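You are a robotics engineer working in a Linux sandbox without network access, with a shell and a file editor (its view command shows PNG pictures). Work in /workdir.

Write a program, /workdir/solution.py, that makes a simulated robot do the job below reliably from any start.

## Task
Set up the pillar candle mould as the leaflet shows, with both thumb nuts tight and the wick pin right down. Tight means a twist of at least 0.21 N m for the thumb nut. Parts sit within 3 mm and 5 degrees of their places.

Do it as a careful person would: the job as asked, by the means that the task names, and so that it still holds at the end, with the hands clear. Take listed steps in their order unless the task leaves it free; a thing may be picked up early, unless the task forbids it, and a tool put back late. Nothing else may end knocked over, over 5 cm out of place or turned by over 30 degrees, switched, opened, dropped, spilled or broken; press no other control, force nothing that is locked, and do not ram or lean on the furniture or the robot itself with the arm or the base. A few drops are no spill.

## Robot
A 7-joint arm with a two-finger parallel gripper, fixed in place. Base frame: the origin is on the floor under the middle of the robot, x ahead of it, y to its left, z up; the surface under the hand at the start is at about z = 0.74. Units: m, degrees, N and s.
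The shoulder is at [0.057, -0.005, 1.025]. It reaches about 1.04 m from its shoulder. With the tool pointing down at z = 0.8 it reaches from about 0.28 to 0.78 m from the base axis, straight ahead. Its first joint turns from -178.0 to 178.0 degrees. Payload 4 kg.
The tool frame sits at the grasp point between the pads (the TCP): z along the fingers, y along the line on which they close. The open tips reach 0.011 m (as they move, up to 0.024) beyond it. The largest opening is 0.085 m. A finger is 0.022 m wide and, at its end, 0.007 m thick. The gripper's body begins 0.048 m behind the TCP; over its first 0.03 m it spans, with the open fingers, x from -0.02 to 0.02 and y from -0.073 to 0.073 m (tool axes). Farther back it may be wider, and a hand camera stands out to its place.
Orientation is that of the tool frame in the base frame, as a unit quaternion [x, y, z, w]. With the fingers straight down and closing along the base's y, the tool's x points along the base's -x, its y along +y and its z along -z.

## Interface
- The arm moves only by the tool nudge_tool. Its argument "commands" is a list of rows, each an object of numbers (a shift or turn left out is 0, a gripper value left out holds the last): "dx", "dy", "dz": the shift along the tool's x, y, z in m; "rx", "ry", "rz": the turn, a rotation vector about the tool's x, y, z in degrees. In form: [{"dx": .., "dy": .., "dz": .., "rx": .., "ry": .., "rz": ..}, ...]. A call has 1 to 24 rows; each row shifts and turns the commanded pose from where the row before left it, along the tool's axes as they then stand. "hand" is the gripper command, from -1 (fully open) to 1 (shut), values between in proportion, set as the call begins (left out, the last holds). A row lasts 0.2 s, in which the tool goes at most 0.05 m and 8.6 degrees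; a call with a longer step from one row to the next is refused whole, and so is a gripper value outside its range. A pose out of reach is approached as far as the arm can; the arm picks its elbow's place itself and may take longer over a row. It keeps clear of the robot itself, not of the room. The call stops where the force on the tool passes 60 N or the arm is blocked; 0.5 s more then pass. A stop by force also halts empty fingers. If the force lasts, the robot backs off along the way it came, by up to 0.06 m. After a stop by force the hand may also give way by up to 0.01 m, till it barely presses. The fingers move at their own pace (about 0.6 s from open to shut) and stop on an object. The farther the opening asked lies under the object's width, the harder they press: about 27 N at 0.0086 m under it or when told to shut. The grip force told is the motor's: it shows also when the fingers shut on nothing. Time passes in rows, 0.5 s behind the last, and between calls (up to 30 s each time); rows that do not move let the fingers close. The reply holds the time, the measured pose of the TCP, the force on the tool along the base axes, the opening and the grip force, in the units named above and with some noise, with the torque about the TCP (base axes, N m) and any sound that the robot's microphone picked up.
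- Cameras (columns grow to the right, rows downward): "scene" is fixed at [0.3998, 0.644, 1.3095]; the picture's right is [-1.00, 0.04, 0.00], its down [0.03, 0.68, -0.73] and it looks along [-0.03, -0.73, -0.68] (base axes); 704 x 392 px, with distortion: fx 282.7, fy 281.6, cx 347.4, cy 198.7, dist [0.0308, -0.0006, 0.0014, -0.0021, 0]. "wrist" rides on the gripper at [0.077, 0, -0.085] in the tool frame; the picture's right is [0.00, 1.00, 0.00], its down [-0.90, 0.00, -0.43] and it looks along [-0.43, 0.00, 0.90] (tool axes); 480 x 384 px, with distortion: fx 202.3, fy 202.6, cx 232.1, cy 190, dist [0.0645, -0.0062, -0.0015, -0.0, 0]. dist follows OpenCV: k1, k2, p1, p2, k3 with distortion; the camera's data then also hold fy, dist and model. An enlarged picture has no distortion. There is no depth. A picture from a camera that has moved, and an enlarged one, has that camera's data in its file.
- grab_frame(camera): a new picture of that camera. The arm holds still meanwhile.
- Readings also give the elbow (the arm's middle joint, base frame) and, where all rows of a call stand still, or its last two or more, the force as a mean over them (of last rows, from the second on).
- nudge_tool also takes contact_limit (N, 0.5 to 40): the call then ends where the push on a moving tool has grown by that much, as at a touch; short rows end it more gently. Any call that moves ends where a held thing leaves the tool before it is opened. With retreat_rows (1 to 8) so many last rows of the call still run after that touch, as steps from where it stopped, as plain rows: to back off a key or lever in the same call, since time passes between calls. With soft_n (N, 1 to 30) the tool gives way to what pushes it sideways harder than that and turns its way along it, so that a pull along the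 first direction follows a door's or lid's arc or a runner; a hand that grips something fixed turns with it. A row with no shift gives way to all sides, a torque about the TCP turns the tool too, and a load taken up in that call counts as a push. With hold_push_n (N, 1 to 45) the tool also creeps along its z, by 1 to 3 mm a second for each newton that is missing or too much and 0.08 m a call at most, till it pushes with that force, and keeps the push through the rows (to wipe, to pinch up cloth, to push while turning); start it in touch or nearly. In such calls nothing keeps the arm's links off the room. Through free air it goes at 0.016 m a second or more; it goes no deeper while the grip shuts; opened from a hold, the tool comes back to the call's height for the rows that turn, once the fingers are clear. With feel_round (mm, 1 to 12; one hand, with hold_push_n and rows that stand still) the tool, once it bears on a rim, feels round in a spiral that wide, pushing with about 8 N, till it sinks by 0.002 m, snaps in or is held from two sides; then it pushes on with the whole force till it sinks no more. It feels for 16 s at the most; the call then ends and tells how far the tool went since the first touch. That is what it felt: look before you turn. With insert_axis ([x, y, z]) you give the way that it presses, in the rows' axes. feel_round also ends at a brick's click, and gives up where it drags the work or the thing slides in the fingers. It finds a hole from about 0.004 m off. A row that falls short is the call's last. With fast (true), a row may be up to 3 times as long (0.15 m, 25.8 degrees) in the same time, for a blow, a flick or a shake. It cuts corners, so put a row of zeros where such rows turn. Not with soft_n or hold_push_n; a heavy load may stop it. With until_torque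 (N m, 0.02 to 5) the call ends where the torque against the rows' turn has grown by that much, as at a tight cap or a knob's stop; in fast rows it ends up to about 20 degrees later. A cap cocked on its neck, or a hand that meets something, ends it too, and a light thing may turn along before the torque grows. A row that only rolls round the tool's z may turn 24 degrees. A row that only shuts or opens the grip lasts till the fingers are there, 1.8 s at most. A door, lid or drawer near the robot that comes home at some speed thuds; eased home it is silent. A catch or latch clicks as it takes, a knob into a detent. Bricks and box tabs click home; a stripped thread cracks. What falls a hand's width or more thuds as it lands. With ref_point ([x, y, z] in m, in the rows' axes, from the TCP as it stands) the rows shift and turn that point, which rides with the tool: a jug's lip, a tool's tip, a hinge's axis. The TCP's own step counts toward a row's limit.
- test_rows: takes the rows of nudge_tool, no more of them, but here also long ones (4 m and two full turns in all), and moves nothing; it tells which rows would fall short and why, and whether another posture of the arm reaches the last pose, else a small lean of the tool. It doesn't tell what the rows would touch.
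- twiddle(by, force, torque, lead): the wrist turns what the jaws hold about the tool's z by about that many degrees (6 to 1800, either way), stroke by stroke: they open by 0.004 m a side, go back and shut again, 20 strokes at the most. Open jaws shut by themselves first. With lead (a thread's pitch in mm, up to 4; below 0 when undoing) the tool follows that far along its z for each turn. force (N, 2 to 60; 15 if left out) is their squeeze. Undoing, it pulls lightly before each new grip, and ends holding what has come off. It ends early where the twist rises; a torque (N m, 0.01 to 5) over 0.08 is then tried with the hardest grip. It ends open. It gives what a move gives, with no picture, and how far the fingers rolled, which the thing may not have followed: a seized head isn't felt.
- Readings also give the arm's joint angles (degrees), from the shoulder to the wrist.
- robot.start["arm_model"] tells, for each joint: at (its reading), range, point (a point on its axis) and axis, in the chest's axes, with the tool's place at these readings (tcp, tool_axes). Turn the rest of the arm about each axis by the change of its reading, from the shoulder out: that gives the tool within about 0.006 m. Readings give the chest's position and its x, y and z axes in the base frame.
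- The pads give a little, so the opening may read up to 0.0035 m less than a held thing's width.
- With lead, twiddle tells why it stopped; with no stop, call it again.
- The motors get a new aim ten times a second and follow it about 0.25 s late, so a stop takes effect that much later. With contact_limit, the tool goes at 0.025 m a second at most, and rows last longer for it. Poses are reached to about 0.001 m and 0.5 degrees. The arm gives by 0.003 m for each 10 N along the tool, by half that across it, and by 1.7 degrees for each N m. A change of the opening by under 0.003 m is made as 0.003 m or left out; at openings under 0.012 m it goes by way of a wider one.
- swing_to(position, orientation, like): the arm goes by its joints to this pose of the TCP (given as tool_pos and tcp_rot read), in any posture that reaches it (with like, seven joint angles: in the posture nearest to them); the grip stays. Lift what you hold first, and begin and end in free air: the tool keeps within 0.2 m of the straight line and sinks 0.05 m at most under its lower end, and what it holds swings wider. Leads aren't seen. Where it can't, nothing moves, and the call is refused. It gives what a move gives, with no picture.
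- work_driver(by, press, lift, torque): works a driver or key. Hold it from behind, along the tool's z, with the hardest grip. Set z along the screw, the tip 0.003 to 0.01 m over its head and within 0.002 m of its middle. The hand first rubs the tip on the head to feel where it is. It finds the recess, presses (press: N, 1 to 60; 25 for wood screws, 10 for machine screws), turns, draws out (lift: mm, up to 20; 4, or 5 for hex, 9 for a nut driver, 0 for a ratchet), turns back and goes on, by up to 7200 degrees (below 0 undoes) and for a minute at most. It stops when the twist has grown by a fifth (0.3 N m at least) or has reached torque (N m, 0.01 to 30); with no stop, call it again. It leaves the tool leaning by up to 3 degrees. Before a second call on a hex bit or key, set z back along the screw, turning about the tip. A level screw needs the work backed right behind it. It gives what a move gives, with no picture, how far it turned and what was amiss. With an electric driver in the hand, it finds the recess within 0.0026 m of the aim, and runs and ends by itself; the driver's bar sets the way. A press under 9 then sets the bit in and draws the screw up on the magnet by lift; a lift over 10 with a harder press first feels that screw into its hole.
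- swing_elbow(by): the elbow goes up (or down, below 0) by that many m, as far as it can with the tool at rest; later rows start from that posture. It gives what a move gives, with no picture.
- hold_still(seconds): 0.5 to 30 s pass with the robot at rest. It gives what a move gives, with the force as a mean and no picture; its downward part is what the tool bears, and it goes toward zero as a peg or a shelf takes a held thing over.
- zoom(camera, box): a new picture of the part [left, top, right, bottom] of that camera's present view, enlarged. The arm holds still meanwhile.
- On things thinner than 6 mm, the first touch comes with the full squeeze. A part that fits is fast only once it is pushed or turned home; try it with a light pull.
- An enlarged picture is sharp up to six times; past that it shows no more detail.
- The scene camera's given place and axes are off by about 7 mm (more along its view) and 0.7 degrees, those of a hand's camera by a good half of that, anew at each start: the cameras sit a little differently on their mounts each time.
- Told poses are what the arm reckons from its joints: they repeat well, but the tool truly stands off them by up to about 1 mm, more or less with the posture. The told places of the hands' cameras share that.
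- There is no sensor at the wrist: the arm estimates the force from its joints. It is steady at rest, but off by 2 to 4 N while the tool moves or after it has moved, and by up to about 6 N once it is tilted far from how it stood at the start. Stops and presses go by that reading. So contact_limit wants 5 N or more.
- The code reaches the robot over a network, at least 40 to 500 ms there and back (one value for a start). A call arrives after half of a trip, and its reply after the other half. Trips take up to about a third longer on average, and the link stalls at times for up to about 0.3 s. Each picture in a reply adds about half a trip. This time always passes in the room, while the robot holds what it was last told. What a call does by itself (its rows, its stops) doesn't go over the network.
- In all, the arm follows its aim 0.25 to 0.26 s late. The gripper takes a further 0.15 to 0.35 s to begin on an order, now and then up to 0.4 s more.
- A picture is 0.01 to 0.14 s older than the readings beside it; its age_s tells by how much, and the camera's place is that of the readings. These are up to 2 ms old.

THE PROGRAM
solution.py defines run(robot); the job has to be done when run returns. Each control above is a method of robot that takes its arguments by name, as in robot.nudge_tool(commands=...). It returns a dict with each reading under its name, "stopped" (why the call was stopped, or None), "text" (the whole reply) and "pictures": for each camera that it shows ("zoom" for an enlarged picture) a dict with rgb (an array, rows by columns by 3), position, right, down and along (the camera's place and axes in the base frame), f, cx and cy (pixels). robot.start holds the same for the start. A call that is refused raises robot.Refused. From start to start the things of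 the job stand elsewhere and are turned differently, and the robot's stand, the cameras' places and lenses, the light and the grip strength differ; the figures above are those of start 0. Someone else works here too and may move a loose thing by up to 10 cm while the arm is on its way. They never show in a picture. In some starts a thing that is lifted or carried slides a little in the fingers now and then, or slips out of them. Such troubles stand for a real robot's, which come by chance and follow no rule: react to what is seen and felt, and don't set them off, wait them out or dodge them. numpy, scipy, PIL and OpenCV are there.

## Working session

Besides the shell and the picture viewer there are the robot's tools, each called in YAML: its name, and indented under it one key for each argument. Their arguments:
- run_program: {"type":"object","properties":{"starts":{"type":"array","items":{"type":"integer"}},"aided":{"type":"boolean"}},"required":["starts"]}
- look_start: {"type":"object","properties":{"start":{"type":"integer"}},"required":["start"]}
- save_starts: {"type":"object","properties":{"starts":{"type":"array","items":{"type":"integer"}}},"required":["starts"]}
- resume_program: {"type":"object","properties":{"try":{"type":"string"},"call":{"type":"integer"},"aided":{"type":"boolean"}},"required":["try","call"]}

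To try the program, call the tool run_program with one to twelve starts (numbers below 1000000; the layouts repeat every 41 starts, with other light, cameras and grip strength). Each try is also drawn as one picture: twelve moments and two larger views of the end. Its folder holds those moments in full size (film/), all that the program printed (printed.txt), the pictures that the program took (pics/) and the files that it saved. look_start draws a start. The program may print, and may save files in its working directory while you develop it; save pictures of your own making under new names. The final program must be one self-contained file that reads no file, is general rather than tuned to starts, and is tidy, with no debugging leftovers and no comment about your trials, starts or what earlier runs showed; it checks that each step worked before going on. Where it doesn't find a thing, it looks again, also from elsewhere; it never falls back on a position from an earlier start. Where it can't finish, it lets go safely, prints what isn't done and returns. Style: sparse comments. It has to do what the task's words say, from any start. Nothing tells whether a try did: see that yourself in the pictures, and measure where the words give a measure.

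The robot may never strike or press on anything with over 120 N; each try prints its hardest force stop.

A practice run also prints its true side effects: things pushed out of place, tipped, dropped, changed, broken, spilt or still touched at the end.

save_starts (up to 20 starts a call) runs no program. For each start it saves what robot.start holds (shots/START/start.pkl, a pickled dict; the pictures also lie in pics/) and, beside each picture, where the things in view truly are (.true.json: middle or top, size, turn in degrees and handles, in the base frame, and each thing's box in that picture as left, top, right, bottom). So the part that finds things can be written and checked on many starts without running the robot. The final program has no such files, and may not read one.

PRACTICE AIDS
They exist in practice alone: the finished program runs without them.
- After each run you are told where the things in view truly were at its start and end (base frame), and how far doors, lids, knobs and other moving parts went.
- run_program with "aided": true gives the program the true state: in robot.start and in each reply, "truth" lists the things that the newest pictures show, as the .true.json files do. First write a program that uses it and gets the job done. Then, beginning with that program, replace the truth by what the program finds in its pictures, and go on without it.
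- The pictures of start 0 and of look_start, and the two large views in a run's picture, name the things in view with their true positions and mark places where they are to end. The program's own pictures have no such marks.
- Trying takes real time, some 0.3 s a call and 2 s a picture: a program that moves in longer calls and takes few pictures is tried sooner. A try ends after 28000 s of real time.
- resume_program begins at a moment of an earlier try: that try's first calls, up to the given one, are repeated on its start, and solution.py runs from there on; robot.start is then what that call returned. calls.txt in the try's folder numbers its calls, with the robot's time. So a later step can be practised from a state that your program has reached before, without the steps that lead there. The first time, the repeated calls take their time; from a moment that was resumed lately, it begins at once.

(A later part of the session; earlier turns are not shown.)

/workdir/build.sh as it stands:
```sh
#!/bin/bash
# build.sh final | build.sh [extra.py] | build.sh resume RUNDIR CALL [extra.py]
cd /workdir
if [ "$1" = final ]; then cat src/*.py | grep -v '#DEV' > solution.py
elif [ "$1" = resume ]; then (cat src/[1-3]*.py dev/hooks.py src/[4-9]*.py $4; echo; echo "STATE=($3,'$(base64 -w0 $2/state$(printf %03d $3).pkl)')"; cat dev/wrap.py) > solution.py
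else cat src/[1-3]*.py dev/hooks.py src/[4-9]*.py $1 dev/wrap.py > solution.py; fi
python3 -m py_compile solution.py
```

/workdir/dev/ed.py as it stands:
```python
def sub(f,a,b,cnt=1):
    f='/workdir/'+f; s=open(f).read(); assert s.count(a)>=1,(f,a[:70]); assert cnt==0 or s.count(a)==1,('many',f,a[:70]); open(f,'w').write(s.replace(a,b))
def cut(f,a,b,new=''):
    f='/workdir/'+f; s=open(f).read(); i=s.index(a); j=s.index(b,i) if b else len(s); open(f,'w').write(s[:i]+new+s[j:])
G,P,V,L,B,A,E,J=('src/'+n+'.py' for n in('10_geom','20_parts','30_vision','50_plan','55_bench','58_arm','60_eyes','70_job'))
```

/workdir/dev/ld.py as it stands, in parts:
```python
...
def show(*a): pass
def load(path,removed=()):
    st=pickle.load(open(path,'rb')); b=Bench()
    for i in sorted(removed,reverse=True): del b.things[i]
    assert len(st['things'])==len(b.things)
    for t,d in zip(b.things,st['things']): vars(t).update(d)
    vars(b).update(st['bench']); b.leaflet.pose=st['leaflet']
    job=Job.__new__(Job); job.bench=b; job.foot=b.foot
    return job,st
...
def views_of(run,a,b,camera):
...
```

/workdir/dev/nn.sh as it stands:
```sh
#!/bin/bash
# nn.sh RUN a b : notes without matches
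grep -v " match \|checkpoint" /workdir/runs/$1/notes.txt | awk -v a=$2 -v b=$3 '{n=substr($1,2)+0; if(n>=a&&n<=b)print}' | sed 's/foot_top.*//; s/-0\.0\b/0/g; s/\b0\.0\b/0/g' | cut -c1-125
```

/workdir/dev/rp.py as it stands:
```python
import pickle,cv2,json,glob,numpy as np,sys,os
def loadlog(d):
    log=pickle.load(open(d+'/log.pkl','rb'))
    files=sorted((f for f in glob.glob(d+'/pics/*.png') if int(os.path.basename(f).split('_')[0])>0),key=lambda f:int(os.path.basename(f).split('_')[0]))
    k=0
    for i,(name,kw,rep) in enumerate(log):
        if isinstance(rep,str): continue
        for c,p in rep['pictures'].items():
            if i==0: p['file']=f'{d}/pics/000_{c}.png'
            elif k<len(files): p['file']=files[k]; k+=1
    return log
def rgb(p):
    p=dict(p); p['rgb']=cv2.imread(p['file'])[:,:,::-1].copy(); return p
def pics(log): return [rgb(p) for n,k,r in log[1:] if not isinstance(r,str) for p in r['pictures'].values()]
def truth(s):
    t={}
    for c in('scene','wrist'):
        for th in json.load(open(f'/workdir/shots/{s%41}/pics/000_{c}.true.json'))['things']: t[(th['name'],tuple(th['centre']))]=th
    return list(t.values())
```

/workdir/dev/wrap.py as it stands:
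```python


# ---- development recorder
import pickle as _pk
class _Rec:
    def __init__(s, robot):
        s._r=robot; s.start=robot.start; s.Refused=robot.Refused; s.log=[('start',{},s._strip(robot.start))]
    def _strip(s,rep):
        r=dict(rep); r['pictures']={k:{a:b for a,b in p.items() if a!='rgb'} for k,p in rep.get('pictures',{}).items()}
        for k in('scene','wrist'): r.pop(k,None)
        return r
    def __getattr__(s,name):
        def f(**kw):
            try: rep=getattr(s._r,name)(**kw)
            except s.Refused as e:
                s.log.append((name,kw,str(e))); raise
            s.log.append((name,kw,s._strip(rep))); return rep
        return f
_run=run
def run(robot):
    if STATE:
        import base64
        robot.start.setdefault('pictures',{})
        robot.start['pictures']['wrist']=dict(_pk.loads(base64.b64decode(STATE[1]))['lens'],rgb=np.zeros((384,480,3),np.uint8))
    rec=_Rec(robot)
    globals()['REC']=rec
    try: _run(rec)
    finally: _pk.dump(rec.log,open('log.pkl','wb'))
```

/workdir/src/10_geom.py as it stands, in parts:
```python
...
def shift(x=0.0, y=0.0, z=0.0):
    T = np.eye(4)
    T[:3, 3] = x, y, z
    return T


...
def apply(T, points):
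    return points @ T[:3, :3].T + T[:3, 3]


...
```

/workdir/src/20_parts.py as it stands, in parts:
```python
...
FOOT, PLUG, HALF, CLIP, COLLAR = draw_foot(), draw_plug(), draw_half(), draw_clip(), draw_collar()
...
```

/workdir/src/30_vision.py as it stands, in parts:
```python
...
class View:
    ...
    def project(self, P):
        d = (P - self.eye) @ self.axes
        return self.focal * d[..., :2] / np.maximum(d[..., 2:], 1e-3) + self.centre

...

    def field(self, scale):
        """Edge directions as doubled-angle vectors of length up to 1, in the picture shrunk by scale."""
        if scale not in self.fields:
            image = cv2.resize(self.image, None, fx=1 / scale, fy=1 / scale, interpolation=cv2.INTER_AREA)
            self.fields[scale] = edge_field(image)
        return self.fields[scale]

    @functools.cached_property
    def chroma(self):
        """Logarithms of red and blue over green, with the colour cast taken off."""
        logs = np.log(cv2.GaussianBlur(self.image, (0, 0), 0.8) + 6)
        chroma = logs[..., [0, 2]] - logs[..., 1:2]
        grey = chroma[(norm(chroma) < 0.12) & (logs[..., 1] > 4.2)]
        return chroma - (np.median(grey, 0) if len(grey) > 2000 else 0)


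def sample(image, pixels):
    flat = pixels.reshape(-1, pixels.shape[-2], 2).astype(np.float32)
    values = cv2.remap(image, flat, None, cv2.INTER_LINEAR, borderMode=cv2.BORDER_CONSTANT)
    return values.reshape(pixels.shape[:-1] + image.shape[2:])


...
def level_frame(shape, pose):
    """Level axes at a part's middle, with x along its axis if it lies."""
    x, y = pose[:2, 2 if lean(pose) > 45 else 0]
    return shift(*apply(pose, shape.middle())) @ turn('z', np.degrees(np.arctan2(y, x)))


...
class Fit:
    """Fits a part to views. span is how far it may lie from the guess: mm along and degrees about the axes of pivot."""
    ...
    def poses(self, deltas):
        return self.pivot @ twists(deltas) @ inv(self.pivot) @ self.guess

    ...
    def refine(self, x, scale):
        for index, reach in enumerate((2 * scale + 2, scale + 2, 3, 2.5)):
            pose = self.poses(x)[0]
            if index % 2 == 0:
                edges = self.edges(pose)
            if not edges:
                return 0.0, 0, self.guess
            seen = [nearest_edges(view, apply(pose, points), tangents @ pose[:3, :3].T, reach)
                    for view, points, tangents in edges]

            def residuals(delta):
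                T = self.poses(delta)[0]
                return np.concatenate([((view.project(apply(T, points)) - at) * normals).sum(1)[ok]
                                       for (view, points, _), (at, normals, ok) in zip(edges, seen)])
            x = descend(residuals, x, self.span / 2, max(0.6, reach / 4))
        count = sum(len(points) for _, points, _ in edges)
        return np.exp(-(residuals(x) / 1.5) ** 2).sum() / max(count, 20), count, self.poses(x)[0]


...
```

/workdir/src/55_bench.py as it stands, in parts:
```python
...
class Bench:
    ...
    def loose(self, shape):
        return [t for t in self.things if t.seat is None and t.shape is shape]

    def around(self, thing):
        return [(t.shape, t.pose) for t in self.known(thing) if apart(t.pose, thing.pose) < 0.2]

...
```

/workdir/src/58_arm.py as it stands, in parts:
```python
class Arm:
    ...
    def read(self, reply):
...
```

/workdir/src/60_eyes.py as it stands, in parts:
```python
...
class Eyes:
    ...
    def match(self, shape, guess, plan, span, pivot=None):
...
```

View /workdir/dev/v.png

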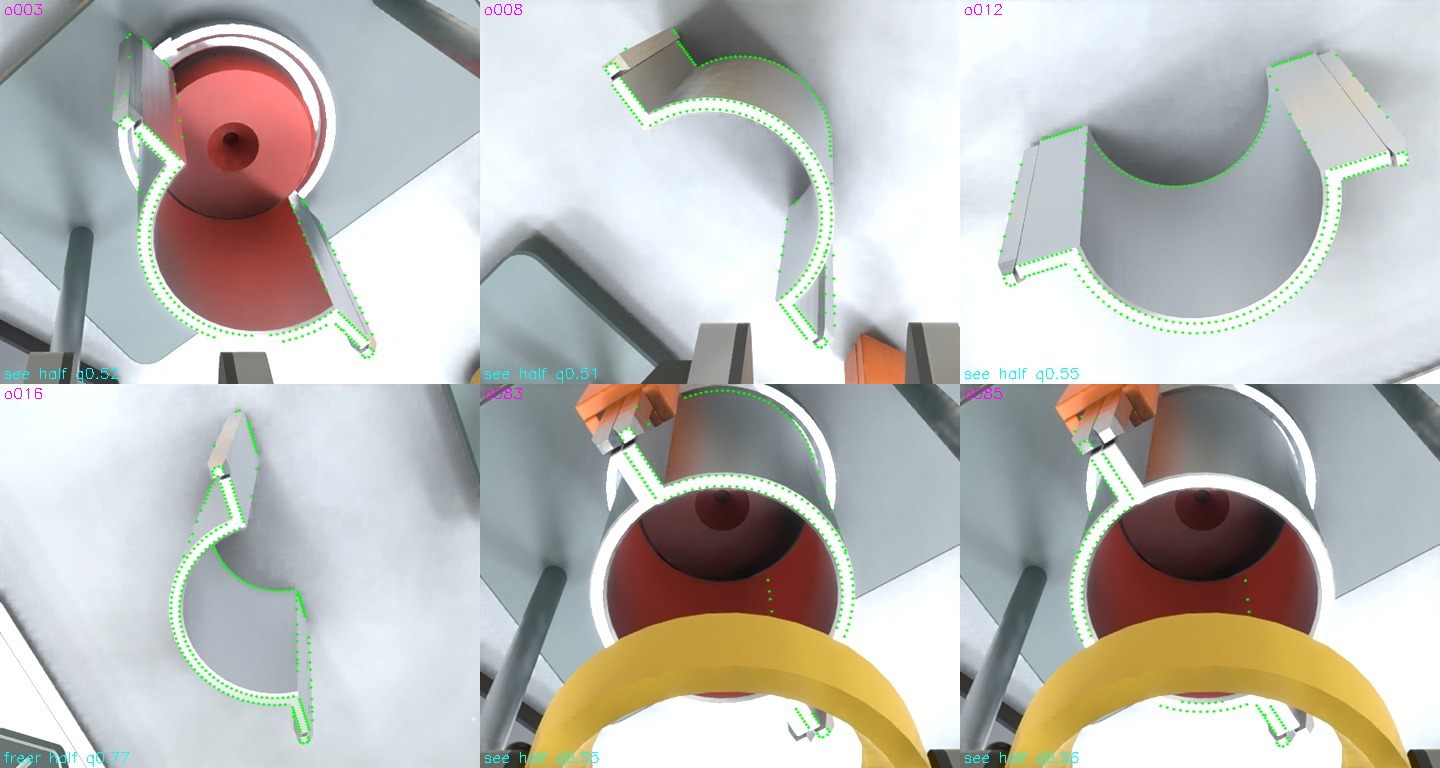

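```bash
cd /workdir && cat dev/ld.py; cat dev/hooks.py; cat > dev/t_q.py <<'EOF'
import glob,re,collections,numpy as np
for d in sorted(glob.glob('runs/0[234]*_start*')):
    try: L=open(d+'/notes.txt').read().splitlines()
    except: continue
    q=collections.defaultdict(list)
    for l in L:
        m=re.match(r'#\d+ o\d+ (see|held) (\w+) q(\S+)',l)
        if m and float(m.group(3))>0.4: q[m.group(2)].append(float(m.group(3)))
    low={k:(round(np.percentile(v,15),2),round(np.median(v),2)) for k,v in q.items() if np.percentile(v,15)<0.64}
    if low: print(d,{k:tuple(map(float,v)) for k,v in low.items()})
EOF
python3 dev/t_q.py
```

```text
import re,sys,glob,pickle,time,os; sys.path.insert(0,'/workdir/dev')
from rp import *
exec(''.join(open(f).read() for f in sorted(glob.glob('/workdir/src/*.py'))))
def note(*a): note.last=a
def show(*a): pass
def load(path,removed=()):
    st=pickle.load(open(path,'rb')); b=Bench()
    for i in sorted(removed,reverse=True): del b.things[i]
    assert len(st['things'])==len(b.things)
    for t,d in zip(b.things,st['things']): vars(t).update(d)
    vars(b).update(st['bench']); b.leaflet.pose=st['leaflet']
    job=Job.__new__(Job); job.bench=b; job.foot=b.foot
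    return job,st
def fmt(T):
    r=Rotation.from_matrix(T[:3,:3]).as_euler('xyz',degrees=True)
    return '<%.1f %.1f %.1f|%.1f %.1f %.1f>'%(*(T[:3,3]*1000),*r)
def views_of(run,a,b,camera):
    log=loadlog(run); out=[]; 
    for i,(n,k,r) in enumerate(log):
        if isinstance(r,str): continue
        if 'tool_pos' in r and n!='zoom':
            T=shift(*r['tool_pos']); T[:3,:3]=Rotation.from_quat(r['tcp_rot']).as_matrix(); op=r['gripper_width']
        if a<=i<=b and n=='zoom':
            p=dict(r['pictures']['zoom']); p['rgb']=cv2.imread(p['file'])[:,:,::-1]
            out.append(View(p,T,op,camera)); out[-1].truth=r.get('truth')
    return out
def overlay(fit,name='/workdir/dev/v.png',n=6):
    ims=[]
    for v in fit.views[:n]:
        im=v.image[:,:,::-1].astype(np.uint8).copy()
        P,_=visible_edges(fit.shape,fit.pose,v,fit.others)
        c=v.project(apply(fit.pose,fit.shape.middle())); r=int(1.6*np.ptp(v.project(apply(fit.pose,fit.shape.skin())),axis=0).max()/2)+4
        M=np.float32([[100/r,0,100-c[0]*100/r],[0,100/r,100-c[1]*100/r]]); im=cv2.warpAffine(im,M,(200,200),flags=cv2.INTER_CUBIC)
        for u in v.project(apply(fit.pose,P)): cv2.circle(im,tuple(int(round(a*16)) for a in M@[*u,1]),10,(0,255,0),-1,cv2.LINE_AA,4)
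        ims.append(im)
    while len(ims)<n: ims.append(np.zeros((200,200,3),np.uint8))
    return np.hstack(ims)
def final_views(run,devrun,st,calls,opening):
    """views of a final-build run, using the calibration of a dev run on the same start"""
    import json
    r=pickle.load(open(f'/workdir/runs/{devrun}/log.pkl','rb'))[0][2]
    def cam(p):
        u,_,vt=np.linalg.svd(np.array([p[a] for a in ('right','down','along')]).T); return np.vstack([np.c_[u@vt,p['position']],[0,0,0,1]])
    T=shift(*r['tool_pos']); T[:3,:3]=Rotation.from_quat(r['tcp_rot']).as_matrix()
    mount=inv(T)@cam(st['lens'])
    d='/workdir/runs/'+run
    zs=[int(l.split()[0]) for l in open(d+'/calls.txt') if 'zoom' in l]
    files=sorted(glob.glob(d+'/pics/*_zoom.png'),key=lambda f:int(os.path.basename(f).split('_')[0]))
    out=[]
    for c in calls:
        if c not in zs: continue
        f=files[zs.index(c)]; p=json.load(open(f[:-3]+'json')); p['rgb']=cv2.imread(f)[:,:,::-1]
        out.append(View(p,cam(p)@inv(mount),opening,st['camera'])); out[-1].call=c
    return out
STATE=None
import warnings; warnings.simplefilter("ignore")
def _fmt(v):
    if isinstance(v,np.ndarray):
        if v.shape==(4,4):
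            r=Rotation.from_matrix(v[:3,:3]).as_euler('xyz',degrees=True)
            return '<%.1f %.1f %.1f|%.1f %.1f %.1f>'%(*(v[:3,3]*1000),*r)
        if abs(v).max()<0.2 and v.shape==(3,): return '[%.1f %.1f %.1f]mm'%tuple(v*1000)
        return '['+' '.join('%.1f'%a for a in v.ravel())+']'
    if isinstance(v,(float,np.floating)): return '%.3g'%v
    return str(v)
def _calls(): return len(REC.log)-1+(STATE[0] if STATE else 0) if 'REC' in globals() else 0
def note(*a): print('#%d'%_calls(),*[_fmt(v) for v in a],file=open(globals().get('OUT','')+'notes.txt','a'),flush=True)
_shown=[0]
_TN=dict(foot=('mould foot',(0,0,70)),plug=('mould plug',(0,0,11)),half=('mould half',(13.9,0,40)),clip=('mould clip',(0,0,30)),collar=('pouring collar',(0,0,10.5)),bridge=('mould bridge',(0,0,11)),nut=('thumb nut',(0,0,8.5)),pin=('wick pin',(0,0,64.3)),block=('pin block',(0,0,20)))
def show(fit,tag):
    import os
    d=inv(fit.pivot)@fit.pose@inv(fit.guess)@fit.pivot
    _shown[0]+=1
    err=''
    tr=REC.log[-1][2].get('truth') if 'REC' in globals() and not isinstance(REC.log[-1][2],str) else None
    if tr and fit.shape.name in _TN:
        name,c=_TN[fit.shape.name]; c=apply(fit.pose,np.array(c)*MM)
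        tr=[t for t in (tr['things'] if isinstance(tr,dict) else tr) if t['name']==name]
        if tr:
            t=min(tr,key=lambda t:norm(np.array(t['centre'])-c)); e=(c-np.array(t['centre']))@fit.pivot[:3,:3]*1000
            err='err[%.1f %.1f %.1f]'%tuple(e)+''.join(' %s=%s'%(k,v) for k,v in t.items() if k not in('name','centre','size','yaw','box','handles'))
    note('o%d'%_shown[0],tag,fit.shape.name,'q%.2f n%d'%(fit.quality,fit.count),'d',d,err)
    ims=[]
    for v in fit.views[:6]:
        im=v.image[:,:,::-1].astype(np.uint8).copy()
        P,_=visible_edges(fit.shape,fit.pose,v,fit.others)
        for u in v.project(apply(fit.pose,P)): cv2.circle(im,tuple(int(round(a*16)) for a in u),12,(0,255,0),-1,cv2.LINE_AA,4)
        cv2.putText(im,'%s %s q%.2f'%(tag,fit.shape.name,fit.quality),(3,378),0,0.5,(255,255,0),1)
        ims.append(cv2.resize(im,(480,384)))
    cv2.imwrite(globals().get('OUT','')+'o%03d.jpg'%_shown[0],np.hstack(ims),[1,92])
import pickle as _pk, io as _io
def _shapes(): return {s.name:s for s in (FOOT,PLUG,HALF,CLIP,COLLAR,BRIDGE,NUT,PIN,BLOCK)}
def checkpoint(job):
    b=job.bench; a=job.arm
    st=dict(things=[{k:v for k,v in vars(t).items() if k!='shape'} for t in b.things],
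        bench={k:v for k,v in vars(b).items() if k not in('things','foot','leaflet')},leaflet=b.leaflet.pose,
        job={k:v for k,v in vars(job).items() if k not in('robot','arm','bench','eyes','foot','finishing')},
        camera=job.eyes.camera,lens={k:v for k,v in job.eyes.lens.items() if k!='rgb'},aim=a.aim,
        held=b.things.index(a.held) if a.held else None,grasp=vars(a.grasp) if a.grasp else None)
    _pk.dump(st,open('state%03d.pkl'%_calls(),'wb'))
    note('== checkpoint')
def restore(job):
    if not STATE: return False
    import base64
    st=_pk.loads(base64.b64decode(STATE[1])); b=job.bench; a=job.arm
    for t,d in zip(b.things,st['things']): vars(t).update(d)
    vars(b).update(st['bench']); b.leaflet.pose=st['leaflet']; vars(job).update(st['job'])
    job.eyes.camera=st['camera']; a.aim=a.aim if st['aim'] is None else st['aim']
    if st['grasp']: a.grasp=Grasp.__new__(Grasp); vars(a.grasp).update(st['grasp'])
    if st['held'] is not None: a.held=b.things[st['held']]
    return True


runs/020_start12 {'plug': (0.63, 0.88), 'clip': (0.62, 0.74), 'collar': (0.53, 0.73)}
runs/020_start14 {'plug': (0.64, 0.8)}
runs/020_start15 {'clip': (0.63, 0.75)}
runs/021_start18 {'collar': (0.62, 0.7)}
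runs/021_start8 {'clip': (0.46, 0.66)}
runs/022_start16 {'nut': (0.57, 0.74)}
runs/022_start8 {'pin': (0.62, 0.77)}
runs/023_start18 {'nut': (0.54, 0.82)}
runs/025_start12 {'collar': (0.45, 0.49)}
runs/025_start14 {'plug': (0.61, 0.78), 'half': (0.56, 0.8)}
runs/025_start19 {'plug': (0.6, 0.86), 'collar': (0.43, 0.52)}
runs/025_start7 {'collar': (0.42, 0.5)}
runs/029_start53 {'plug': (0.62, 0.84), 'bridge': (0.58, 0.78), 'pin': (0.63, 0.74)}
runs/029_start56 {'bridge': (0.6, 0.78)}
runs/029_start59 {'plug': (0.52, 0.84), 'pin': (0.5, 0.72)}
runs/029_start60 {'plug': (0.59, 0.86)}
runs/030_start47 {'plug': (0.64, 0.91)}
runs/031_start58 {'plug': (0.56, 0.85)}
runs/032_start1 {'collar': (0.6, 0.9), 'nut': (0.55, 0.78)}
runs/032_start10 {'plug': (0.52, 0.88)}
runs/032_start3 {'plug': (0.64, 0.82)}
runs/032_start9 {'pin': (0.64, 0.72)}
runs/033_start1 {'nut': (0.5, 0.68)}
runs/034_start1 {'nut': (0.53, 0.7)}
runs/041_start68 {'half': (0.62, 0.68), 'pin': (0.55, 0.78)}
runs/042_start68 {'half': (0.51, 0.62)}
```

```bash
cd /workdir && cat > /tmp/e.py <<'EOF'
exec(open('/workdir/dev/ed.py').read())
sub(V,'''    @functools.cached_property
    def chroma(self):''','''    @functools.cached_property
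    def glare(self):
        """1 where the picture is burnt out, so that no edge can show."""
        return cv2.erode(np.float32(cv2.blur(self.image.mean(-1), (3, 3)) > 244), np.ones((3, 3)))

    @functools.cached_property
    def chroma(self):''')
sub(V,'''        return np.exp(-(residuals(x) / 1.5) ** 2).sum() / max(count, 20), count, self.poses(x)[0]''',
'''        unseen = sum(sample(view.glare, at)[~ok].sum() for (view, _, _), (at, _, ok) in zip(edges, seen_at))
        return np.exp(-(residuals(x) / 1.5) ** 2).sum() / max(count - 0.7 * unseen, 20), count, self.poses(x)[0]'''.replace('''sum(sample(view.glare, at)[~ok].sum() for (view, _, _), (at, _, ok) in zip(edges, seen_at))''','''sum(sample(view.glare, view.project(apply(pose, points)))[~ok].sum() for (view, points, _), (_, _, ok) in zip(edges, seen))'''))
EOF
python3 /tmp/e.py; cat > dev/t_glare.py <<'EOF'
exec(open('/workdir/dev/ld.py').read())
job,st=load('runs/042_start68/state088.pkl')
import pickle
log=loadlog('042_start68')
print(len(log),[ (i,n) for i,(n,k,r) in enumerate(log) if n=='zoom'][:12])
half=[t for t in job.bench.loose(HALF)][0]
for i in (19,21):
    vs=views_of('042_start68',i,i,st['camera'])
    if not vs: continue
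    print(np.percentile(vs[0].image.mean(-1),[50,75,90,99]),vs[0].glare.mean())
    f=Fit(HALF,half.pose,vs,(6,6,0,0,0,6),job.bench.around(half),level_frame(HALF,half.pose)); print(i,f.quality,f.count)
    for dx in (0.03,-0.03,0.06):
        T=shift(0,dx,0)@half.pose
        f=Fit(HALF,T,vs,(6,6,0,0,0,6),job.bench.around(half),level_frame(HALF,T)); print('   off',dx,f.quality,f.count)
EOF
python3 dev/t_glare.py
```

```text
Traceback (most recent call last):
  File "/workdir/dev/t_glare.py", line 4, in <module>
    log=loadlog('042_start68')
  File "/workdir/dev/rp.py", line 3, in loadlog
    log=pickle.load(open(d+'/log.pkl','rb'))
                    ~~~~^^^^^^^^^^^^^^^^^^^
FileNotFoundError: [Errno 2] No such file or directory: '042_start68/log.pkl'
```

```bash
cd /workdir && sed -i "s|loadlog('042_start68')|loadlog('runs/042_start68')|; s|views_of('042_start68'|views_of('runs/042_start68'|" dev/t_glare.py && python3 dev/t_glare.py
```

```text
200 [(2, 'zoom'), (3, 'zoom'), (6, 'zoom'), (8, 'zoom'), (15, 'zoom'), (16, 'zoom'), (19, 'zoom'), (21, 'zoom'), (23, 'zoom'), (24, 'zoom'), (26, 'zoom'), (27, 'zoom')]
[142.33332825 183.33332825 254.33332825 255.        ] 0.10129123
19 0.26240703199079585 231
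   off 0.03 0.0908326474035704 249
   off -0.03 0.10854485409522054 194
   off 0.06 0.12867372492800264 133
[231.66667175 246.33332825 254.         255.        ] 0.261556
21 0.14291386886109778 249
   off 0.03 0.1310632010853142 158
   off -0.03 0.12529720482875908 159
   off 0.06 0.08017720761781875 104
```

```bash
cd /workdir && cat dev/rp.py | head -30; ls runs/042_start68/pics | head -8; ls runs/042_start68/pics | wc -l
```

```text
import pickle,cv2,json,glob,numpy as np,sys,os
def loadlog(d):
    log=pickle.load(open(d+'/log.pkl','rb'))
    files=sorted((f for f in glob.glob(d+'/pics/*.png') if int(os.path.basename(f).split('_')[0])>0),key=lambda f:int(os.path.basename(f).split('_')[0]))
    k=0
    for i,(name,kw,rep) in enumerate(log):
        if isinstance(rep,str): continue
        for c,p in rep['pictures'].items():
            if i==0: p['file']=f'{d}/pics/000_{c}.png'
            elif k<len(files): p['file']=files[k]; k+=1
    return log
def rgb(p):
    p=dict(p); p['rgb']=cv2.imread(p['file'])[:,:,::-1].copy(); return p
def pics(log): return [rgb(p) for n,k,r in log[1:] if not isinstance(r,str) for p in r['pictures'].values()]
def truth(s):
    t={}
    for c in('scene','wrist'):
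        for th in json.load(open(f'/workdir/shots/{s%41}/pics/000_{c}.true.json'))['things']: t[(th['name'],tuple(th['centre']))]=th
    return list(t.values())
089_zoom.json
089_zoom.png
091_zoom.json
091_zoom.png
092_zoom.json
092_zoom.png
096_zoom.json
096_zoom.png
140
```

```bash
cd /workdir && python3 - <<'EOF'
exec(open('/workdir/dev/ld.py').read())
log=loadlog('runs/042_start68')
print([(i,n,list(r['pictures']),[p.get('file','')[-14:] for p in r['pictures'].values()]) for i,(n,k,r) in enumerate(log[:24]) if r['pictures']])
print(sum(len(r['pictures']) for n,k,r in log[1:]))
EOF
ls runs/042_start68/pics/*.png | head -12; grep -c zoom runs/042_start68/calls.txt
```

```text
[(0, 'start', ['zoom', 'wrist'], ['s/000_zoom.png', '/000_wrist.png']), (2, 'zoom', ['zoom'], ['s/089_zoom.png']), (3, 'zoom', ['zoom'], ['s/091_zoom.png']), (6, 'zoom', ['zoom'], ['s/092_zoom.png']), (8, 'zoom', ['zoom'], ['s/096_zoom.png']), (15, 'zoom', ['zoom'], ['s/098_zoom.png']), (16, 'zoom', ['zoom'], ['s/106_zoom.png']), (19, 'zoom', ['zoom'], ['s/107_zoom.png']), (21, 'zoom', ['zoom'], ['s/111_zoom.png']), (23, 'zoom', ['zoom'], ['s/113_zoom.png'])]
69
runs/042_start68/pics/089_zoom.png
runs/042_start68/pics/091_zoom.png
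runs/042_start68/pics/092_zoom.png
runs/042_start68/pics/096_zoom.png
runs/042_start68/pics/098_zoom.png
runs/042_start68/pics/106_zoom.png
runs/042_start68/pics/107_zoom.png
runs/042_start68/pics/111_zoom.png
runs/042_start68/pics/113_zoom.png
runs/042_start68/pics/116_zoom.png
runs/042_start68/pics/117_zoom.png
runs/042_start68/pics/119_zoom.png
99
```

```bash
cd /workdir && sed -i "s/^    k=0$/    k=int('zoom' in log[0][2]['pictures'] and len(files)>sum(len(r['pictures']) for n,_,r in log[1:] if not isinstance(r,str)))/" dev/rp.py && python3 dev/t_glare.py
```

```text
200 [(2, 'zoom'), (3, 'zoom'), (6, 'zoom'), (8, 'zoom'), (15, 'zoom'), (16, 'zoom'), (19, 'zoom'), (21, 'zoom'), (23, 'zoom'), (24, 'zoom'), (26, 'zoom'), (27, 'zoom')]
[231.66667175 246.33332825 254.         255.        ] 0.261556
19 0.5521298178611282 232
   off 0.03 0.07397595205162684 235
   off -0.03 0.1584184285451577 160
   off 0.06 0.11129266839413873 111
[218.66667175 245.         254.         255.        ] 0.2433865
21 0.6070225074382206 251
   off 0.03 0.0455263647106417 198
   off -0.03 0.09448595080046815 170
   off 0.06 0.2515141280084332 88
```

```bash
cd /workdir && cp -r src bak/src_m && ./build.sh
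```

```text
(no output)
```

run_program:
  starts: [64,67,89,94,96,97,100,101]

```text
start 64: the program ran to its end; ended at 923 s after 340 calls; force stops 0; side effects: none; picture: runs/043_start64/film.png
truly, at the start (base frame, m): mould foot middle [0.618, 0.051, 0.81], turned -82.0 degrees; mould plug middle [0.462, 0.235, 0.751], turned -110.0 degrees; mould half middle [0.742, 0.192, 0.78], turned -130.0 degrees; mould clip middle [0.721, 0.0, 0.77], turned -106.0 degrees; mould half middle [0.746, 0.086, 0.78], turned -157.0 degrees; mould clip middle [0.517, -0.171, 0.77], turned -59.0 degrees; pouring collar middle [0.601, 0.207, 0.75], turned 85.0 degrees; mould bridge middle [0.471, 0.004, 0.751], turned -98.0 degrees; wick pin middle [0.583, -0.215, 0.81], turned -114.0 degrees; thumb nut middle [0.41, -0.066, 0.748], turned 169.0 degrees; thumb nut middle [0.585, -0.11, 0.748], turned 147.0 degrees; pin block middle [0.583, -0.217, 0.76], turned -114.0 degrees
truly, at the end (base frame, m): mould foot middle [0.618, 0.051, 0.81], turned -82.0 degrees; mould plug middle [0.619, 0.051, 0.767], turned -129.0 degrees; mould half middle [0.62, 0.037, 0.8], turned -82.0 degrees; mould clip middle [0.658, 0.057, 0.786], turned -83.0 degrees; mould half middle [0.617, 0.065, 0.8], turned 98.0 degrees; mould clip middle [0.579, 0.045, 0.786], turned 98.0 degrees; pouring collar middle [0.619, 0.051, 0.843], turned 124.0 degrees; mould bridge middle [0.619, 0.051, 0.865], turned 99.0 degrees; wick pin middle [0.618, 0.051, 0.831], turned 128.0 degrees; thumb nut middle [0.61, 0.11, 0.874], turned -129.0 degrees; thumb nut middle [0.627, -0.008, 0.875], turned -93.0 degrees; leaflet middle [0.919, 0.061, 0.873], turned -92.0 degrees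; pin block middle [0.583, -0.217, 0.76], turned -114.0 degrees
Trying again: the bridge is not where it was.
The mould is set up.

start 67: the program ran to its end; ended at 1074 s after 416 calls; force stops 0; side effects: none; picture: runs/043_start67/film.png
truly, at the start (base frame, m): mould foot middle [0.467, 0.27, 0.81], turned -87.0 degrees; mould plug middle [0.622, 0.365, 0.751], turned -89.0 degrees; mould half middle [0.477, 0.461, 0.78], turned 103.0 degrees; mould clip middle [0.5, 0.065, 0.77], turned -104.0 degrees; mould half middle [0.62, 0.268, 0.78], turned 124.0 degrees; mould clip middle [0.627, 0.157, 0.77], turned -95.0 degrees; pouring collar middle [0.306, 0.277, 0.75], turned 124.0 degrees; mould bridge middle [0.373, 0.275, 0.751], turned -91.0 degrees; wick pin middle [0.43, -0.014, 0.81], turned -126.0 degrees; thumb nut middle [0.357, 0.108, 0.748], turned -136.0 degrees; thumb nut middle [0.485, 0.125, 0.748], turned 179.0 degrees
truly, at the end (base frame, m): mould foot middle [0.467, 0.27, 0.81], turned -87.0 degrees; mould plug middle [0.467, 0.27, 0.767], turned -145.0 degrees; mould half middle [0.468, 0.256, 0.8], turned -87.0 degrees; mould clip middle [0.428, 0.268, 0.786], turned 92.0 degrees; mould half middle [0.467, 0.284, 0.8], turned 93.0 degrees; mould clip middle [0.508, 0.271, 0.786], turned -87.0 degrees; pouring collar middle [0.468, 0.27, 0.843], turned 97.0 degrees; mould bridge middle [0.467, 0.27, 0.865], turned 92.0 degrees; wick pin middle [0.467, 0.27, 0.831], turned -162.0 degrees; thumb nut middle [0.464, 0.33, 0.874], turned -15.0 degrees; thumb nut middle [0.47, 0.21, 0.875], turned -106.0 degrees; pin block middle [0.429, -0.015, 0.76], turned -126.0 degrees; leaflet middle [0.801, 0.172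, 0.873], turned -87.0 degrees
Trying again: the half slipped out of the fingers.
Trying again: the nut slipped out of the fingers.
The mould is set up.

start 89: the program ran to its end; ended at 882 s after 306 calls; force stops 0; side effects: none; picture: runs/043_start89/film.png
truly, at the start (base frame, m): mould foot middle [0.603, 0.142, 0.81], turned 4.0 degrees; mould plug middle [0.457, 0.249, 0.751], turned -72.0 degrees; mould half middle [0.582, 0.308, 0.78], turned 58.0 degrees; mould clip middle [0.542, -0.026, 0.77], turned -109.0 degrees; mould half middle [0.7, 0.302, 0.78], turned 46.0 degrees; mould clip middle [0.587, -0.001, 0.77], turned -80.0 degrees; pouring collar middle [0.443, 0.367, 0.75], turned 160.0 degrees; mould bridge middle [0.405, 0.126, 0.751], turned -82.0 degrees; wick pin middle [0.543, -0.133, 0.81], turned -52.0 degrees; thumb nut middle [0.37, 0.009, 0.748], turned 7.0 degrees; thumb nut middle [0.468, 0.091, 0.748], turned -78.0 degrees; pin block middle [0.544, -0.133, 0.76], turned -52.0 degrees; brown wax layer middle [0.65, -0.4, 0.748], turned -90.0 degrees; cream wax layer middle [0.735, -0.4, 0.746], turned -90.0 degrees
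truly, at the end (base frame, m): mould foot middle [0.603, 0.142, 0.81], turned 4.0 degrees; mould plug middle [0.604, 0.142, 0.767], turned -129.0 degrees; mould half middle [0.589, 0.141, 0.8], turned -175.0 degrees; mould clip middle [0.6, 0.182, 0.786], turned 4.0 degrees; mould half middle [0.617, 0.143, 0.8], turned 5.0 degrees; mould clip middle [0.606, 0.102, 0.786], turned -176.0 degrees; pouring collar middle [0.604, 0.142, 0.843], turned -138.0 degrees; mould bridge middle [0.603, 0.142, 0.865], turned -176.0 degrees; wick pin middle [0.603, 0.142, 0.831], turned -41.0 degrees; thumb nut middle [0.663, 0.146, 0.874], turned 31.0 degrees; thumb nut middle [0.543, 0.138, 0.875], turned -23.0 degrees; leaflet middle [0.881, 0.171, 0.873], turned -93.0 degrees; pin block middle [0.544, -0.133, 0.76], turned -52.0 degrees
The mould is set up.

start 94: the program ran to its end; ended at 912 s after 333 calls; force stops 0; side effects: none; picture: runs/043_start94/film.png
truly, at the start (base frame, m): mould foot middle [0.598, 0.196, 0.81], turned -101.0 degrees; mould plug middle [0.459, -0.019, 0.751], turned 155.0 degrees; mould half middle [0.449, 0.353, 0.78], turned 122.0 degrees; mould clip middle [0.65, 0.029, 0.77], turned -66.0 degrees; mould half middle [0.595, 0.363, 0.78], turned -46.0 degrees; mould clip middle [0.692, 0.071, 0.77], turned -89.0 degrees; pouring collar middle [0.723, 0.16, 0.75], turned -120.0 degrees; mould bridge middle [0.495, 0.173, 0.751], turned -86.0 degrees; wick pin middle [0.73, -0.018, 0.81], turned -116.0 degrees; thumb nut middle [0.549, 0.053, 0.748], turned -107.0 degrees; thumb nut middle [0.584, -0.087, 0.748], turned -18.0 degrees
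truly, at the end (base frame, m): mould foot middle [0.598, 0.196, 0.81], turned -101.0 degrees; mould plug middle [0.599, 0.196, 0.767], turned -171.0 degrees; mould half middle [0.601, 0.21, 0.8], turned 80.0 degrees; mould clip middle [0.559, 0.203, 0.786], turned 78.0 degrees; mould half middle [0.596, 0.183, 0.8], turned -100.0 degrees; mould clip middle [0.638, 0.189, 0.786], turned -100.0 degrees; pouring collar middle [0.598, 0.196, 0.843], turned -161.0 degrees; mould bridge middle [0.598, 0.196, 0.865], turned -101.0 degrees; wick pin middle [0.598, 0.196, 0.831], turned -169.0 degrees; thumb nut middle [0.609, 0.255, 0.874], turned -109.0 degrees; thumb nut middle [0.587, 0.137, 0.875], turned 102.0 degrees; pin block middle [0.73, -0.019, 0.76], turned -116.0 degrees; leaflet middle [0.935, 0.129, 0.873], turned -77.0 degrees
The mould is set up.

start 96: the program ran to its end; ended at 833 s after 324 calls; force stops 0; side effects: none; picture: runs/043_start96/film.png
truly, at the start (base frame, m): mould foot middle [0.47, 0.188, 0.81], turned -88.0 degrees; mould plug middle [0.347, 0.328, 0.751], turned 0.0 degrees; mould half middle [0.613, 0.096, 0.78], turned 18.0 degrees; mould clip middle [0.546, 0.009, 0.77], turned -100.0 degrees; mould half middle [0.618, 0.201, 0.78], turned -117.0 degrees; mould clip middle [0.486, 0.016, 0.77], turned -69.0 degrees; pouring collar middle [0.53, 0.343, 0.75], turned 86.0 degrees; mould bridge middle [0.374, 0.148, 0.751], turned -95.0 degrees; wick pin middle [0.5, -0.11, 0.81], turned -122.0 degrees; thumb nut middle [0.314, 0.137, 0.748], turned -39.0 degrees; thumb nut middle [0.439, 0.047, 0.748], turned 63.0 degrees
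truly, at the end (base frame, m): mould foot middle [0.47, 0.188, 0.81], turned -88.0 degrees; mould plug middle [0.47, 0.188, 0.767], turned -56.0 degrees; mould half middle [0.47, 0.174, 0.8], turned -88.0 degrees; mould clip middle [0.51, 0.19, 0.786], turned -89.0 degrees; mould half middle [0.469, 0.202, 0.8], turned 92.0 degrees; mould clip middle [0.43, 0.187, 0.786], turned 91.0 degrees; pouring collar middle [0.469, 0.188, 0.843], turned 120.0 degrees; mould bridge middle [0.47, 0.187, 0.865], turned -88.0 degrees; wick pin middle [0.47, 0.188, 0.831], turned 137.0 degrees; thumb nut middle [0.468, 0.247, 0.874], turned -21.0 degrees; thumb nut middle [0.472, 0.128, 0.874], turned 153.0 degrees; leaflet middle [0.803, 0.091, 0.873], turned -97.0 degrees; pin block middle [0.499, -0.112, 0.76], turned -122.0 degrees
The mould is set up.

start 97: the program ran to its end; ended at 1285 s after 513 calls; force stops 0; side effects: none; picture: runs/043_start97/film.png
truly, at the start (base frame, m): mould foot middle [0.462, 0.135, 0.81], turned -95.0 degrees; mould plug middle [0.488, 0.355, 0.751], turned -99.0 degrees; mould half middle [0.616, 0.303, 0.78], turned -72.0 degrees; mould clip middle [0.553, 0.117, 0.77], turned -105.0 degrees; mould half middle [0.631, 0.13, 0.78], turned 169.0 degrees; mould clip middle [0.577, 0.063, 0.77], turned -65.0 degrees; pouring collar middle [0.293, 0.173, 0.75], turned 68.0 degrees; mould bridge middle [0.37, 0.15, 0.751], turned -90.0 degrees; wick pin middle [0.577, -0.14, 0.81], turned -57.0 degrees; thumb nut middle [0.396, -0.031, 0.748], turned 164.0 degrees; thumb nut middle [0.483, -0.043, 0.748], turned -152.0 degrees
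truly, at the end (base frame, m): mould foot middle [0.462, 0.134, 0.81], turned -96.0 degrees; mould plug middle [0.462, 0.134, 0.767], turned -153.0 degrees; mould half middle [0.461, 0.12, 0.8], turned -95.0 degrees; mould clip middle [0.422, 0.138, 0.786], turned 85.0 degrees; mould half middle [0.463, 0.148, 0.8], turned 85.0 degrees; mould clip middle [0.501, 0.13, 0.786], turned -97.0 degrees; pouring collar middle [0.462, 0.134, 0.843], turned 77.0 degrees; mould bridge middle [0.462, 0.134, 0.865], turned 84.0 degrees; wick pin middle [0.461, 0.134, 0.831], turned -156.0 degrees; thumb nut middle [0.468, 0.194, 0.874], turned -42.0 degrees; thumb nut middle [0.456, 0.074, 0.874], turned -49.0 degrees; pin block middle [0.578, -0.14, 0.76], turned -57.0 degrees; leaflet middle [0.83, 0.092, 0.873], turned -89.0 degrees
Trying again: the half slipped out of the fingers.
Trying again: the clip is not where it was.
Trying again: the clip slipped out of the fingers.
Trying again: the clip is not where it was.
Trying again: the nut slipped out of the fingers.
The mould is set up.

start 100: the program ran to its end; ended at 859 s after 338 calls; force stops 0; side effects: none; picture: runs/043_start100/film.png
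truly, at the start (base frame, m): mould foot middle [0.607, 0.153, 0.81], turned 92.0 degrees; mould plug middle [0.716, 0.061, 0.751], turned 52.0 degrees; mould half middle [0.683, 0.339, 0.78], turned -150.0 degrees; mould clip middle [0.59, 0.028, 0.77], turned -89.0 degrees; mould half middle [0.55, 0.317, 0.78], turned 24.0 degrees; mould clip middle [0.641, -0.057, 0.77], turned -93.0 degrees; pouring collar middle [0.406, 0.18, 0.75], turned 132.0 degrees; mould bridge middle [0.49, 0.207, 0.751], turned -91.0 degrees; wick pin middle [0.736, -0.081, 0.81], turned -59.0 degrees; thumb nut middle [0.414, -0.092, 0.748], turned 93.0 degrees; thumb nut middle [0.622, -0.108, 0.748], turned 149.0 degrees; pin block middle [0.737, -0.081, 0.76], turned -59.0 degrees
truly, at the end (base frame, m): mould foot middle [0.607, 0.153, 0.81], turned 92.0 degrees; mould plug middle [0.608, 0.154, 0.767], turned 96.0 degrees; mould half middle [0.607, 0.168, 0.8], turned 91.0 degrees; mould clip middle [0.567, 0.152, 0.786], turned 92.0 degrees; mould half middle [0.607, 0.14, 0.8], turned -89.0 degrees; mould clip middle [0.647, 0.155, 0.786], turned -88.0 degrees; pouring collar middle [0.608, 0.153, 0.843], turned 165.0 degrees; mould bridge middle [0.608, 0.153, 0.865], turned -88.0 degrees; wick pin middle [0.607, 0.153, 0.831], turned -118.0 degrees; thumb nut middle [0.605, 0.213, 0.874], turned 146.0 degrees; thumb nut middle [0.609, 0.093, 0.874], turned -138.0 degrees; leaflet middle [0.92, 0.104, 0.873], turned -82.0 degrees; pin block middle [0.737, -0.081, 0.76], turned -59.0 degrees
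The mould is set up.

start 101: the program ran to its end; ended at 1000 s after 338 calls; force stops 0; side effects: none; picture: runs/043_start101/film.png
truly, at the start (base frame, m): mould foot middle [0.636, 0.066, 0.81], turned 172.0 degrees; mould plug middle [0.48, 0.19, 0.751], turned -173.0 degrees; mould half middle [0.363, 0.215, 0.78], turned 23.0 degrees; mould clip middle [0.576, -0.027, 0.77], turned -59.0 degrees; mould half middle [0.549, 0.24, 0.78], turned 0.0 degrees; mould clip middle [0.625, -0.035, 0.77], turned -99.0 degrees; pouring collar middle [0.393, 0.326, 0.75], turned 9.0 degrees; mould bridge middle [0.432, 0.003, 0.751], turned -110.0 degrees; wick pin middle [0.682, -0.053, 0.81], turned -81.0 degrees; thumb nut middle [0.475, 0.127, 0.748], turned -78.0 degrees; thumb nut middle [0.509, -0.095, 0.748], turned 148.0 degrees
truly, at the end (base frame, m): mould foot middle [0.636, 0.065, 0.81], turned 172.0 degrees; mould plug middle [0.637, 0.065, 0.767], turned -122.0 degrees; mould half middle [0.622, 0.067, 0.8], turned 171.0 degrees; mould clip middle [0.631, 0.026, 0.786], turned 171.0 degrees; mould half middle [0.65, 0.063, 0.8], turned -9.0 degrees; mould clip middle [0.642, 0.105, 0.786], turned -8.0 degrees; pouring collar middle [0.637, 0.065, 0.843], turned -58.0 degrees; mould bridge middle [0.636, 0.065, 0.865], turned 172.0 degrees; wick pin middle [0.636, 0.065, 0.831], turned -8.0 degrees; thumb nut middle [0.577, 0.074, 0.874], turned 135.0 degrees; thumb nut middle [0.696, 0.056, 0.875], turned 104.0 degrees; pin block middle [0.682, -0.054, 0.76], turned -81.0 degrees; leaflet middle [0.863, 0.132, 0.873], turned -86.0 degrees
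Trying again: the nut slipped out of the fingers.
The mould is set up.
```

```bash
cd /workdir; for s in 64 67 89 94 96 97 100 101; do echo "== $s"; dev/nn.sh 043_start$s 0 900 | grep -E "pinch|SETBACK| in [-0-9]|misfit" | grep -vE " in 0 0 7 \[[-0-9. ]* -?[0-2](\.[0-9])?\]mm" | cut -c1-90 | tr '\n' ';'; echo; done
```

```text
== 64
#78 misfit half <0.6 -0.3 0|0 0 -0.3>;#103 misfit half <0.4 0.2 0|0 0 0>;#109 pinched 0.01 [1.0 -0.6 0];#141 pinched 0.01 [1.4 0.7 1.7];#172 misfit clip <0.4 1.5 0|0 0 0.2>;#184 misfit clip <-0.3 -0.4 0|0 0 -0.1>;#188 misfit clip <-0.3 0.2 0|0 0 -1.2>;#215 SETBACK the bridge is not where it was;
== 67
#77 misfit half <0.6 0.3 0|0 0 0.1>;#90 SETBACK the half slipped out of the fingers;#142 in 0 0 7 [-0.3 0.3 4.4]mm [-0.8 -0.5 -0.4];#145 in 1.1 0 7 [0.2 0 4.4]mm [0.3 -0.4 -0.6];#148 in -1.1 0 7 [0.7 -0.5 4.3]mm [1.1 -1.6 0.2];#151 in 0 1.4 7 [-0.4 -0.3 4.3]mm [-0.4 -0.7 0.1];#154 in 0 -1.4 7 [0 0.6 4.0]mm [0.1 -0.2 1.0];#171 misfit half <-0.4 -1.4 0|0 0 -0.5>;#184 misfit half <0 -0.5 0|0 0 -1.1>;#190 pinched 0.0101 [0.4 -2.0 -0.5];#222 pinched 0.0101 [1.5 1.6 1.0];#251 misfit clip <-0.3 -1.1 0|0 0 -0.5>;#255 misfit clip <0.4 0.4 0|0 0 -0.1>;#335 SETBACK the nut slipped out of the fingers;
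== 89
#77 misfit half <0.2 0 0|0 0 0>;#103 misfit half <-0.2 0.5 0|0 0 0>;#109 pinched 0.0101 [1.9 0 0.3];#142 pinched 0.0105 [3.1 -0.1 0.5];#170 misfit clip <0.1 -0.6 0|0 0 -0.2>;#174 misfit clip <-0.9 0.4 0|0 0 -0.6>;
== 94
#79 misfit half <-0.7 0 0|0 0 0.2>;#104 misfit half <0.5 0.3 0|0 0 0.5>;#110 pinched 0.0099 [-0.2 -0.2 1.0];#142 pinched 0.0104 [-1.9 1.2 0.7];#171 misfit clip <0.7 -1.2 0|0 0 2.2>;#183 misfit clip <0.4 -0.1 0|0 0 -0.3>;#187 misfit clip <-1.5 0.6 0|0 0 -1.9>;#200 misfit clip <0 0.4 0|0 0 -0.1>;
== 96
#78 misfit half <0.5 0.3 0|0 0 0.4>;#103 misfit half <-0.6 -0.6 0|0 0 -0.3>;#109 pinched 0.01 [0.1 0.1 0.4];#141 pinched 0.0104 [0 0.4 0.2];#171 misfit clip <1.1 0.2 0|0 0 -0.3>;#175 misfit clip <-0.7 0 0|0 0 -0.9>;#258 in 0 0 7 [0.3 -0.7 6.7]mm [-0.8 -0.4 0.7];#261 in 1.1 0 7 [-0.1 -0.1 6.9]mm [-100.0 -100.0 0]mm;#264 in -1.1 0 7 [-1.2 -0.3 0.4]mm [0.5 -0.7 0.1];
== 97
#77 misfit half <-0.9 -0.5 0|0 0 -0.8>;#89 SETBACK the half slipped out of the fingers;#105 SETBACK the clip is not where it was;#164 misfit half <-1.0 -0.2 0|0 0 0.1>;#195 SETBACK the clip slipped out of the fingers;#234 pinched 0.0101 [0.1 -0.8 -0.7];#240 SETBACK the clip is not where it was;#277 pinched 0.0108 [-1.0 -1.5 0.7];#309 pinched 0.0101 [0.5 0.4 1.4];#338 misfit clip <-1.4 1.0 0|0 0 0.1>;#350 misfit clip <1.0 0.9 0|0 0 0>;#354 misfit clip <0.1 -0.5 0|0 0 -1.0>;#409 SETBACK the nut slipped out of the fingers;
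== 100
#78 misfit half <0.4 0.2 0|0 0 0.2>;#103 misfit half <-0.6 -0.4 0|0 0 0>;#109 pinched 0.0099 [0.2 -1.0 1.3];#159 pinched 0.0099 [-0.1 -0.8 1.0];#189 misfit clip <1.9 -0.5 0|0 0 -0.1>;#201 misfit clip <0.9 -0.7 0|0 0 0.5>;#205 misfit clip <0.1 -1.3 0|0 0 -0.4>;
== 101
#77 misfit half <0 -0.1 0|0 0 -0.3>;#103 misfit half <0 -0.2 0|0 0 -0.7>;#109 pinched 0.01 [0.5 -1.1 3.9];#140 pinched 0.01 [-1.9 -1.7 0.9];#169 misfit clip <0.1 -0.7 0|0 0 0>;#173 misfit clip <0 0.9 0|0 0 0.4>;#259 SETBACK the nut slipped out of the fingers;
```

```bash
cd /workdir && ./build.sh final && wc -l solution.py && grep -n "#" solution.py | cut -c1-170; grep -nE "note\(|show\(|checkpoint|restore\(|open\(|traceback" solution.py; python3 -m pyflakes solution.py 2>/dev/null | head; sed -n 1,30p solution.py; md5sum solution.py
```

```text
1969 solution.py
669:            # One edge of a thin flange is easily taken for the other.
1318:            # On its side a nut has few edges to show, so its colour counts too.
1353:        # Any two parallel lines look rather like the bridge.
1442:# Where each part goes, in the foot's axes (a nut: where its thread starts), in the leaflet's order.
1452:# How far over its seat a part first meets the work, and which fitted part it has to be lined up with.
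1455:# Spans for a held part that has sunk or swung between the pads, and for the bridge spun on its round boss.
1463:# How far from the shoulder these seats may lie: the hand has to stand upright over them, or nearly.
1487:    # Taking and leaving
1517:            # The wall of a half that lies flanges down is steep enough to hold only right at the flanges.
1654:    # Fitting
1790:    # Finishing a fitted part
1880:    # The whole
"""Assembles the pillar candle mould: plug, halves, clips, collar, bridge, thumb nuts, wick pin.

Parts are found by fitting their edges to pictures of the wrist camera. Poses are 4x4 matrices in the base
frame; lengths are in m and angles in degrees, except in the part drawings, which are in mm.
"""
import copy
import functools
import itertools

import cv2
import numpy as np
from scipy.ndimage import gaussian_filter1d
from scipy.spatial import ConvexHull, cKDTree
from scipy.spatial.transform import Rotation

MM = 0.001
TABLE = 0.74
SHOULDER = np.array([0.06, 0.0, 1.025])
UPPER_ARM, FOREARM, WRIST_TO_TCP = 0.4208, 0.3143, 0.309
FULL_OPENING = 0.085
OUT_OF_REACH = 'out of reach'


def shift(x=0.0, y=0.0, z=0.0):
    T = np.eye(4)
    T[:3, 3] = x, y, z
    return T


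def turn(axis, angle):
9d52996f5219e2002c1c6424368036a5  solution.py
```

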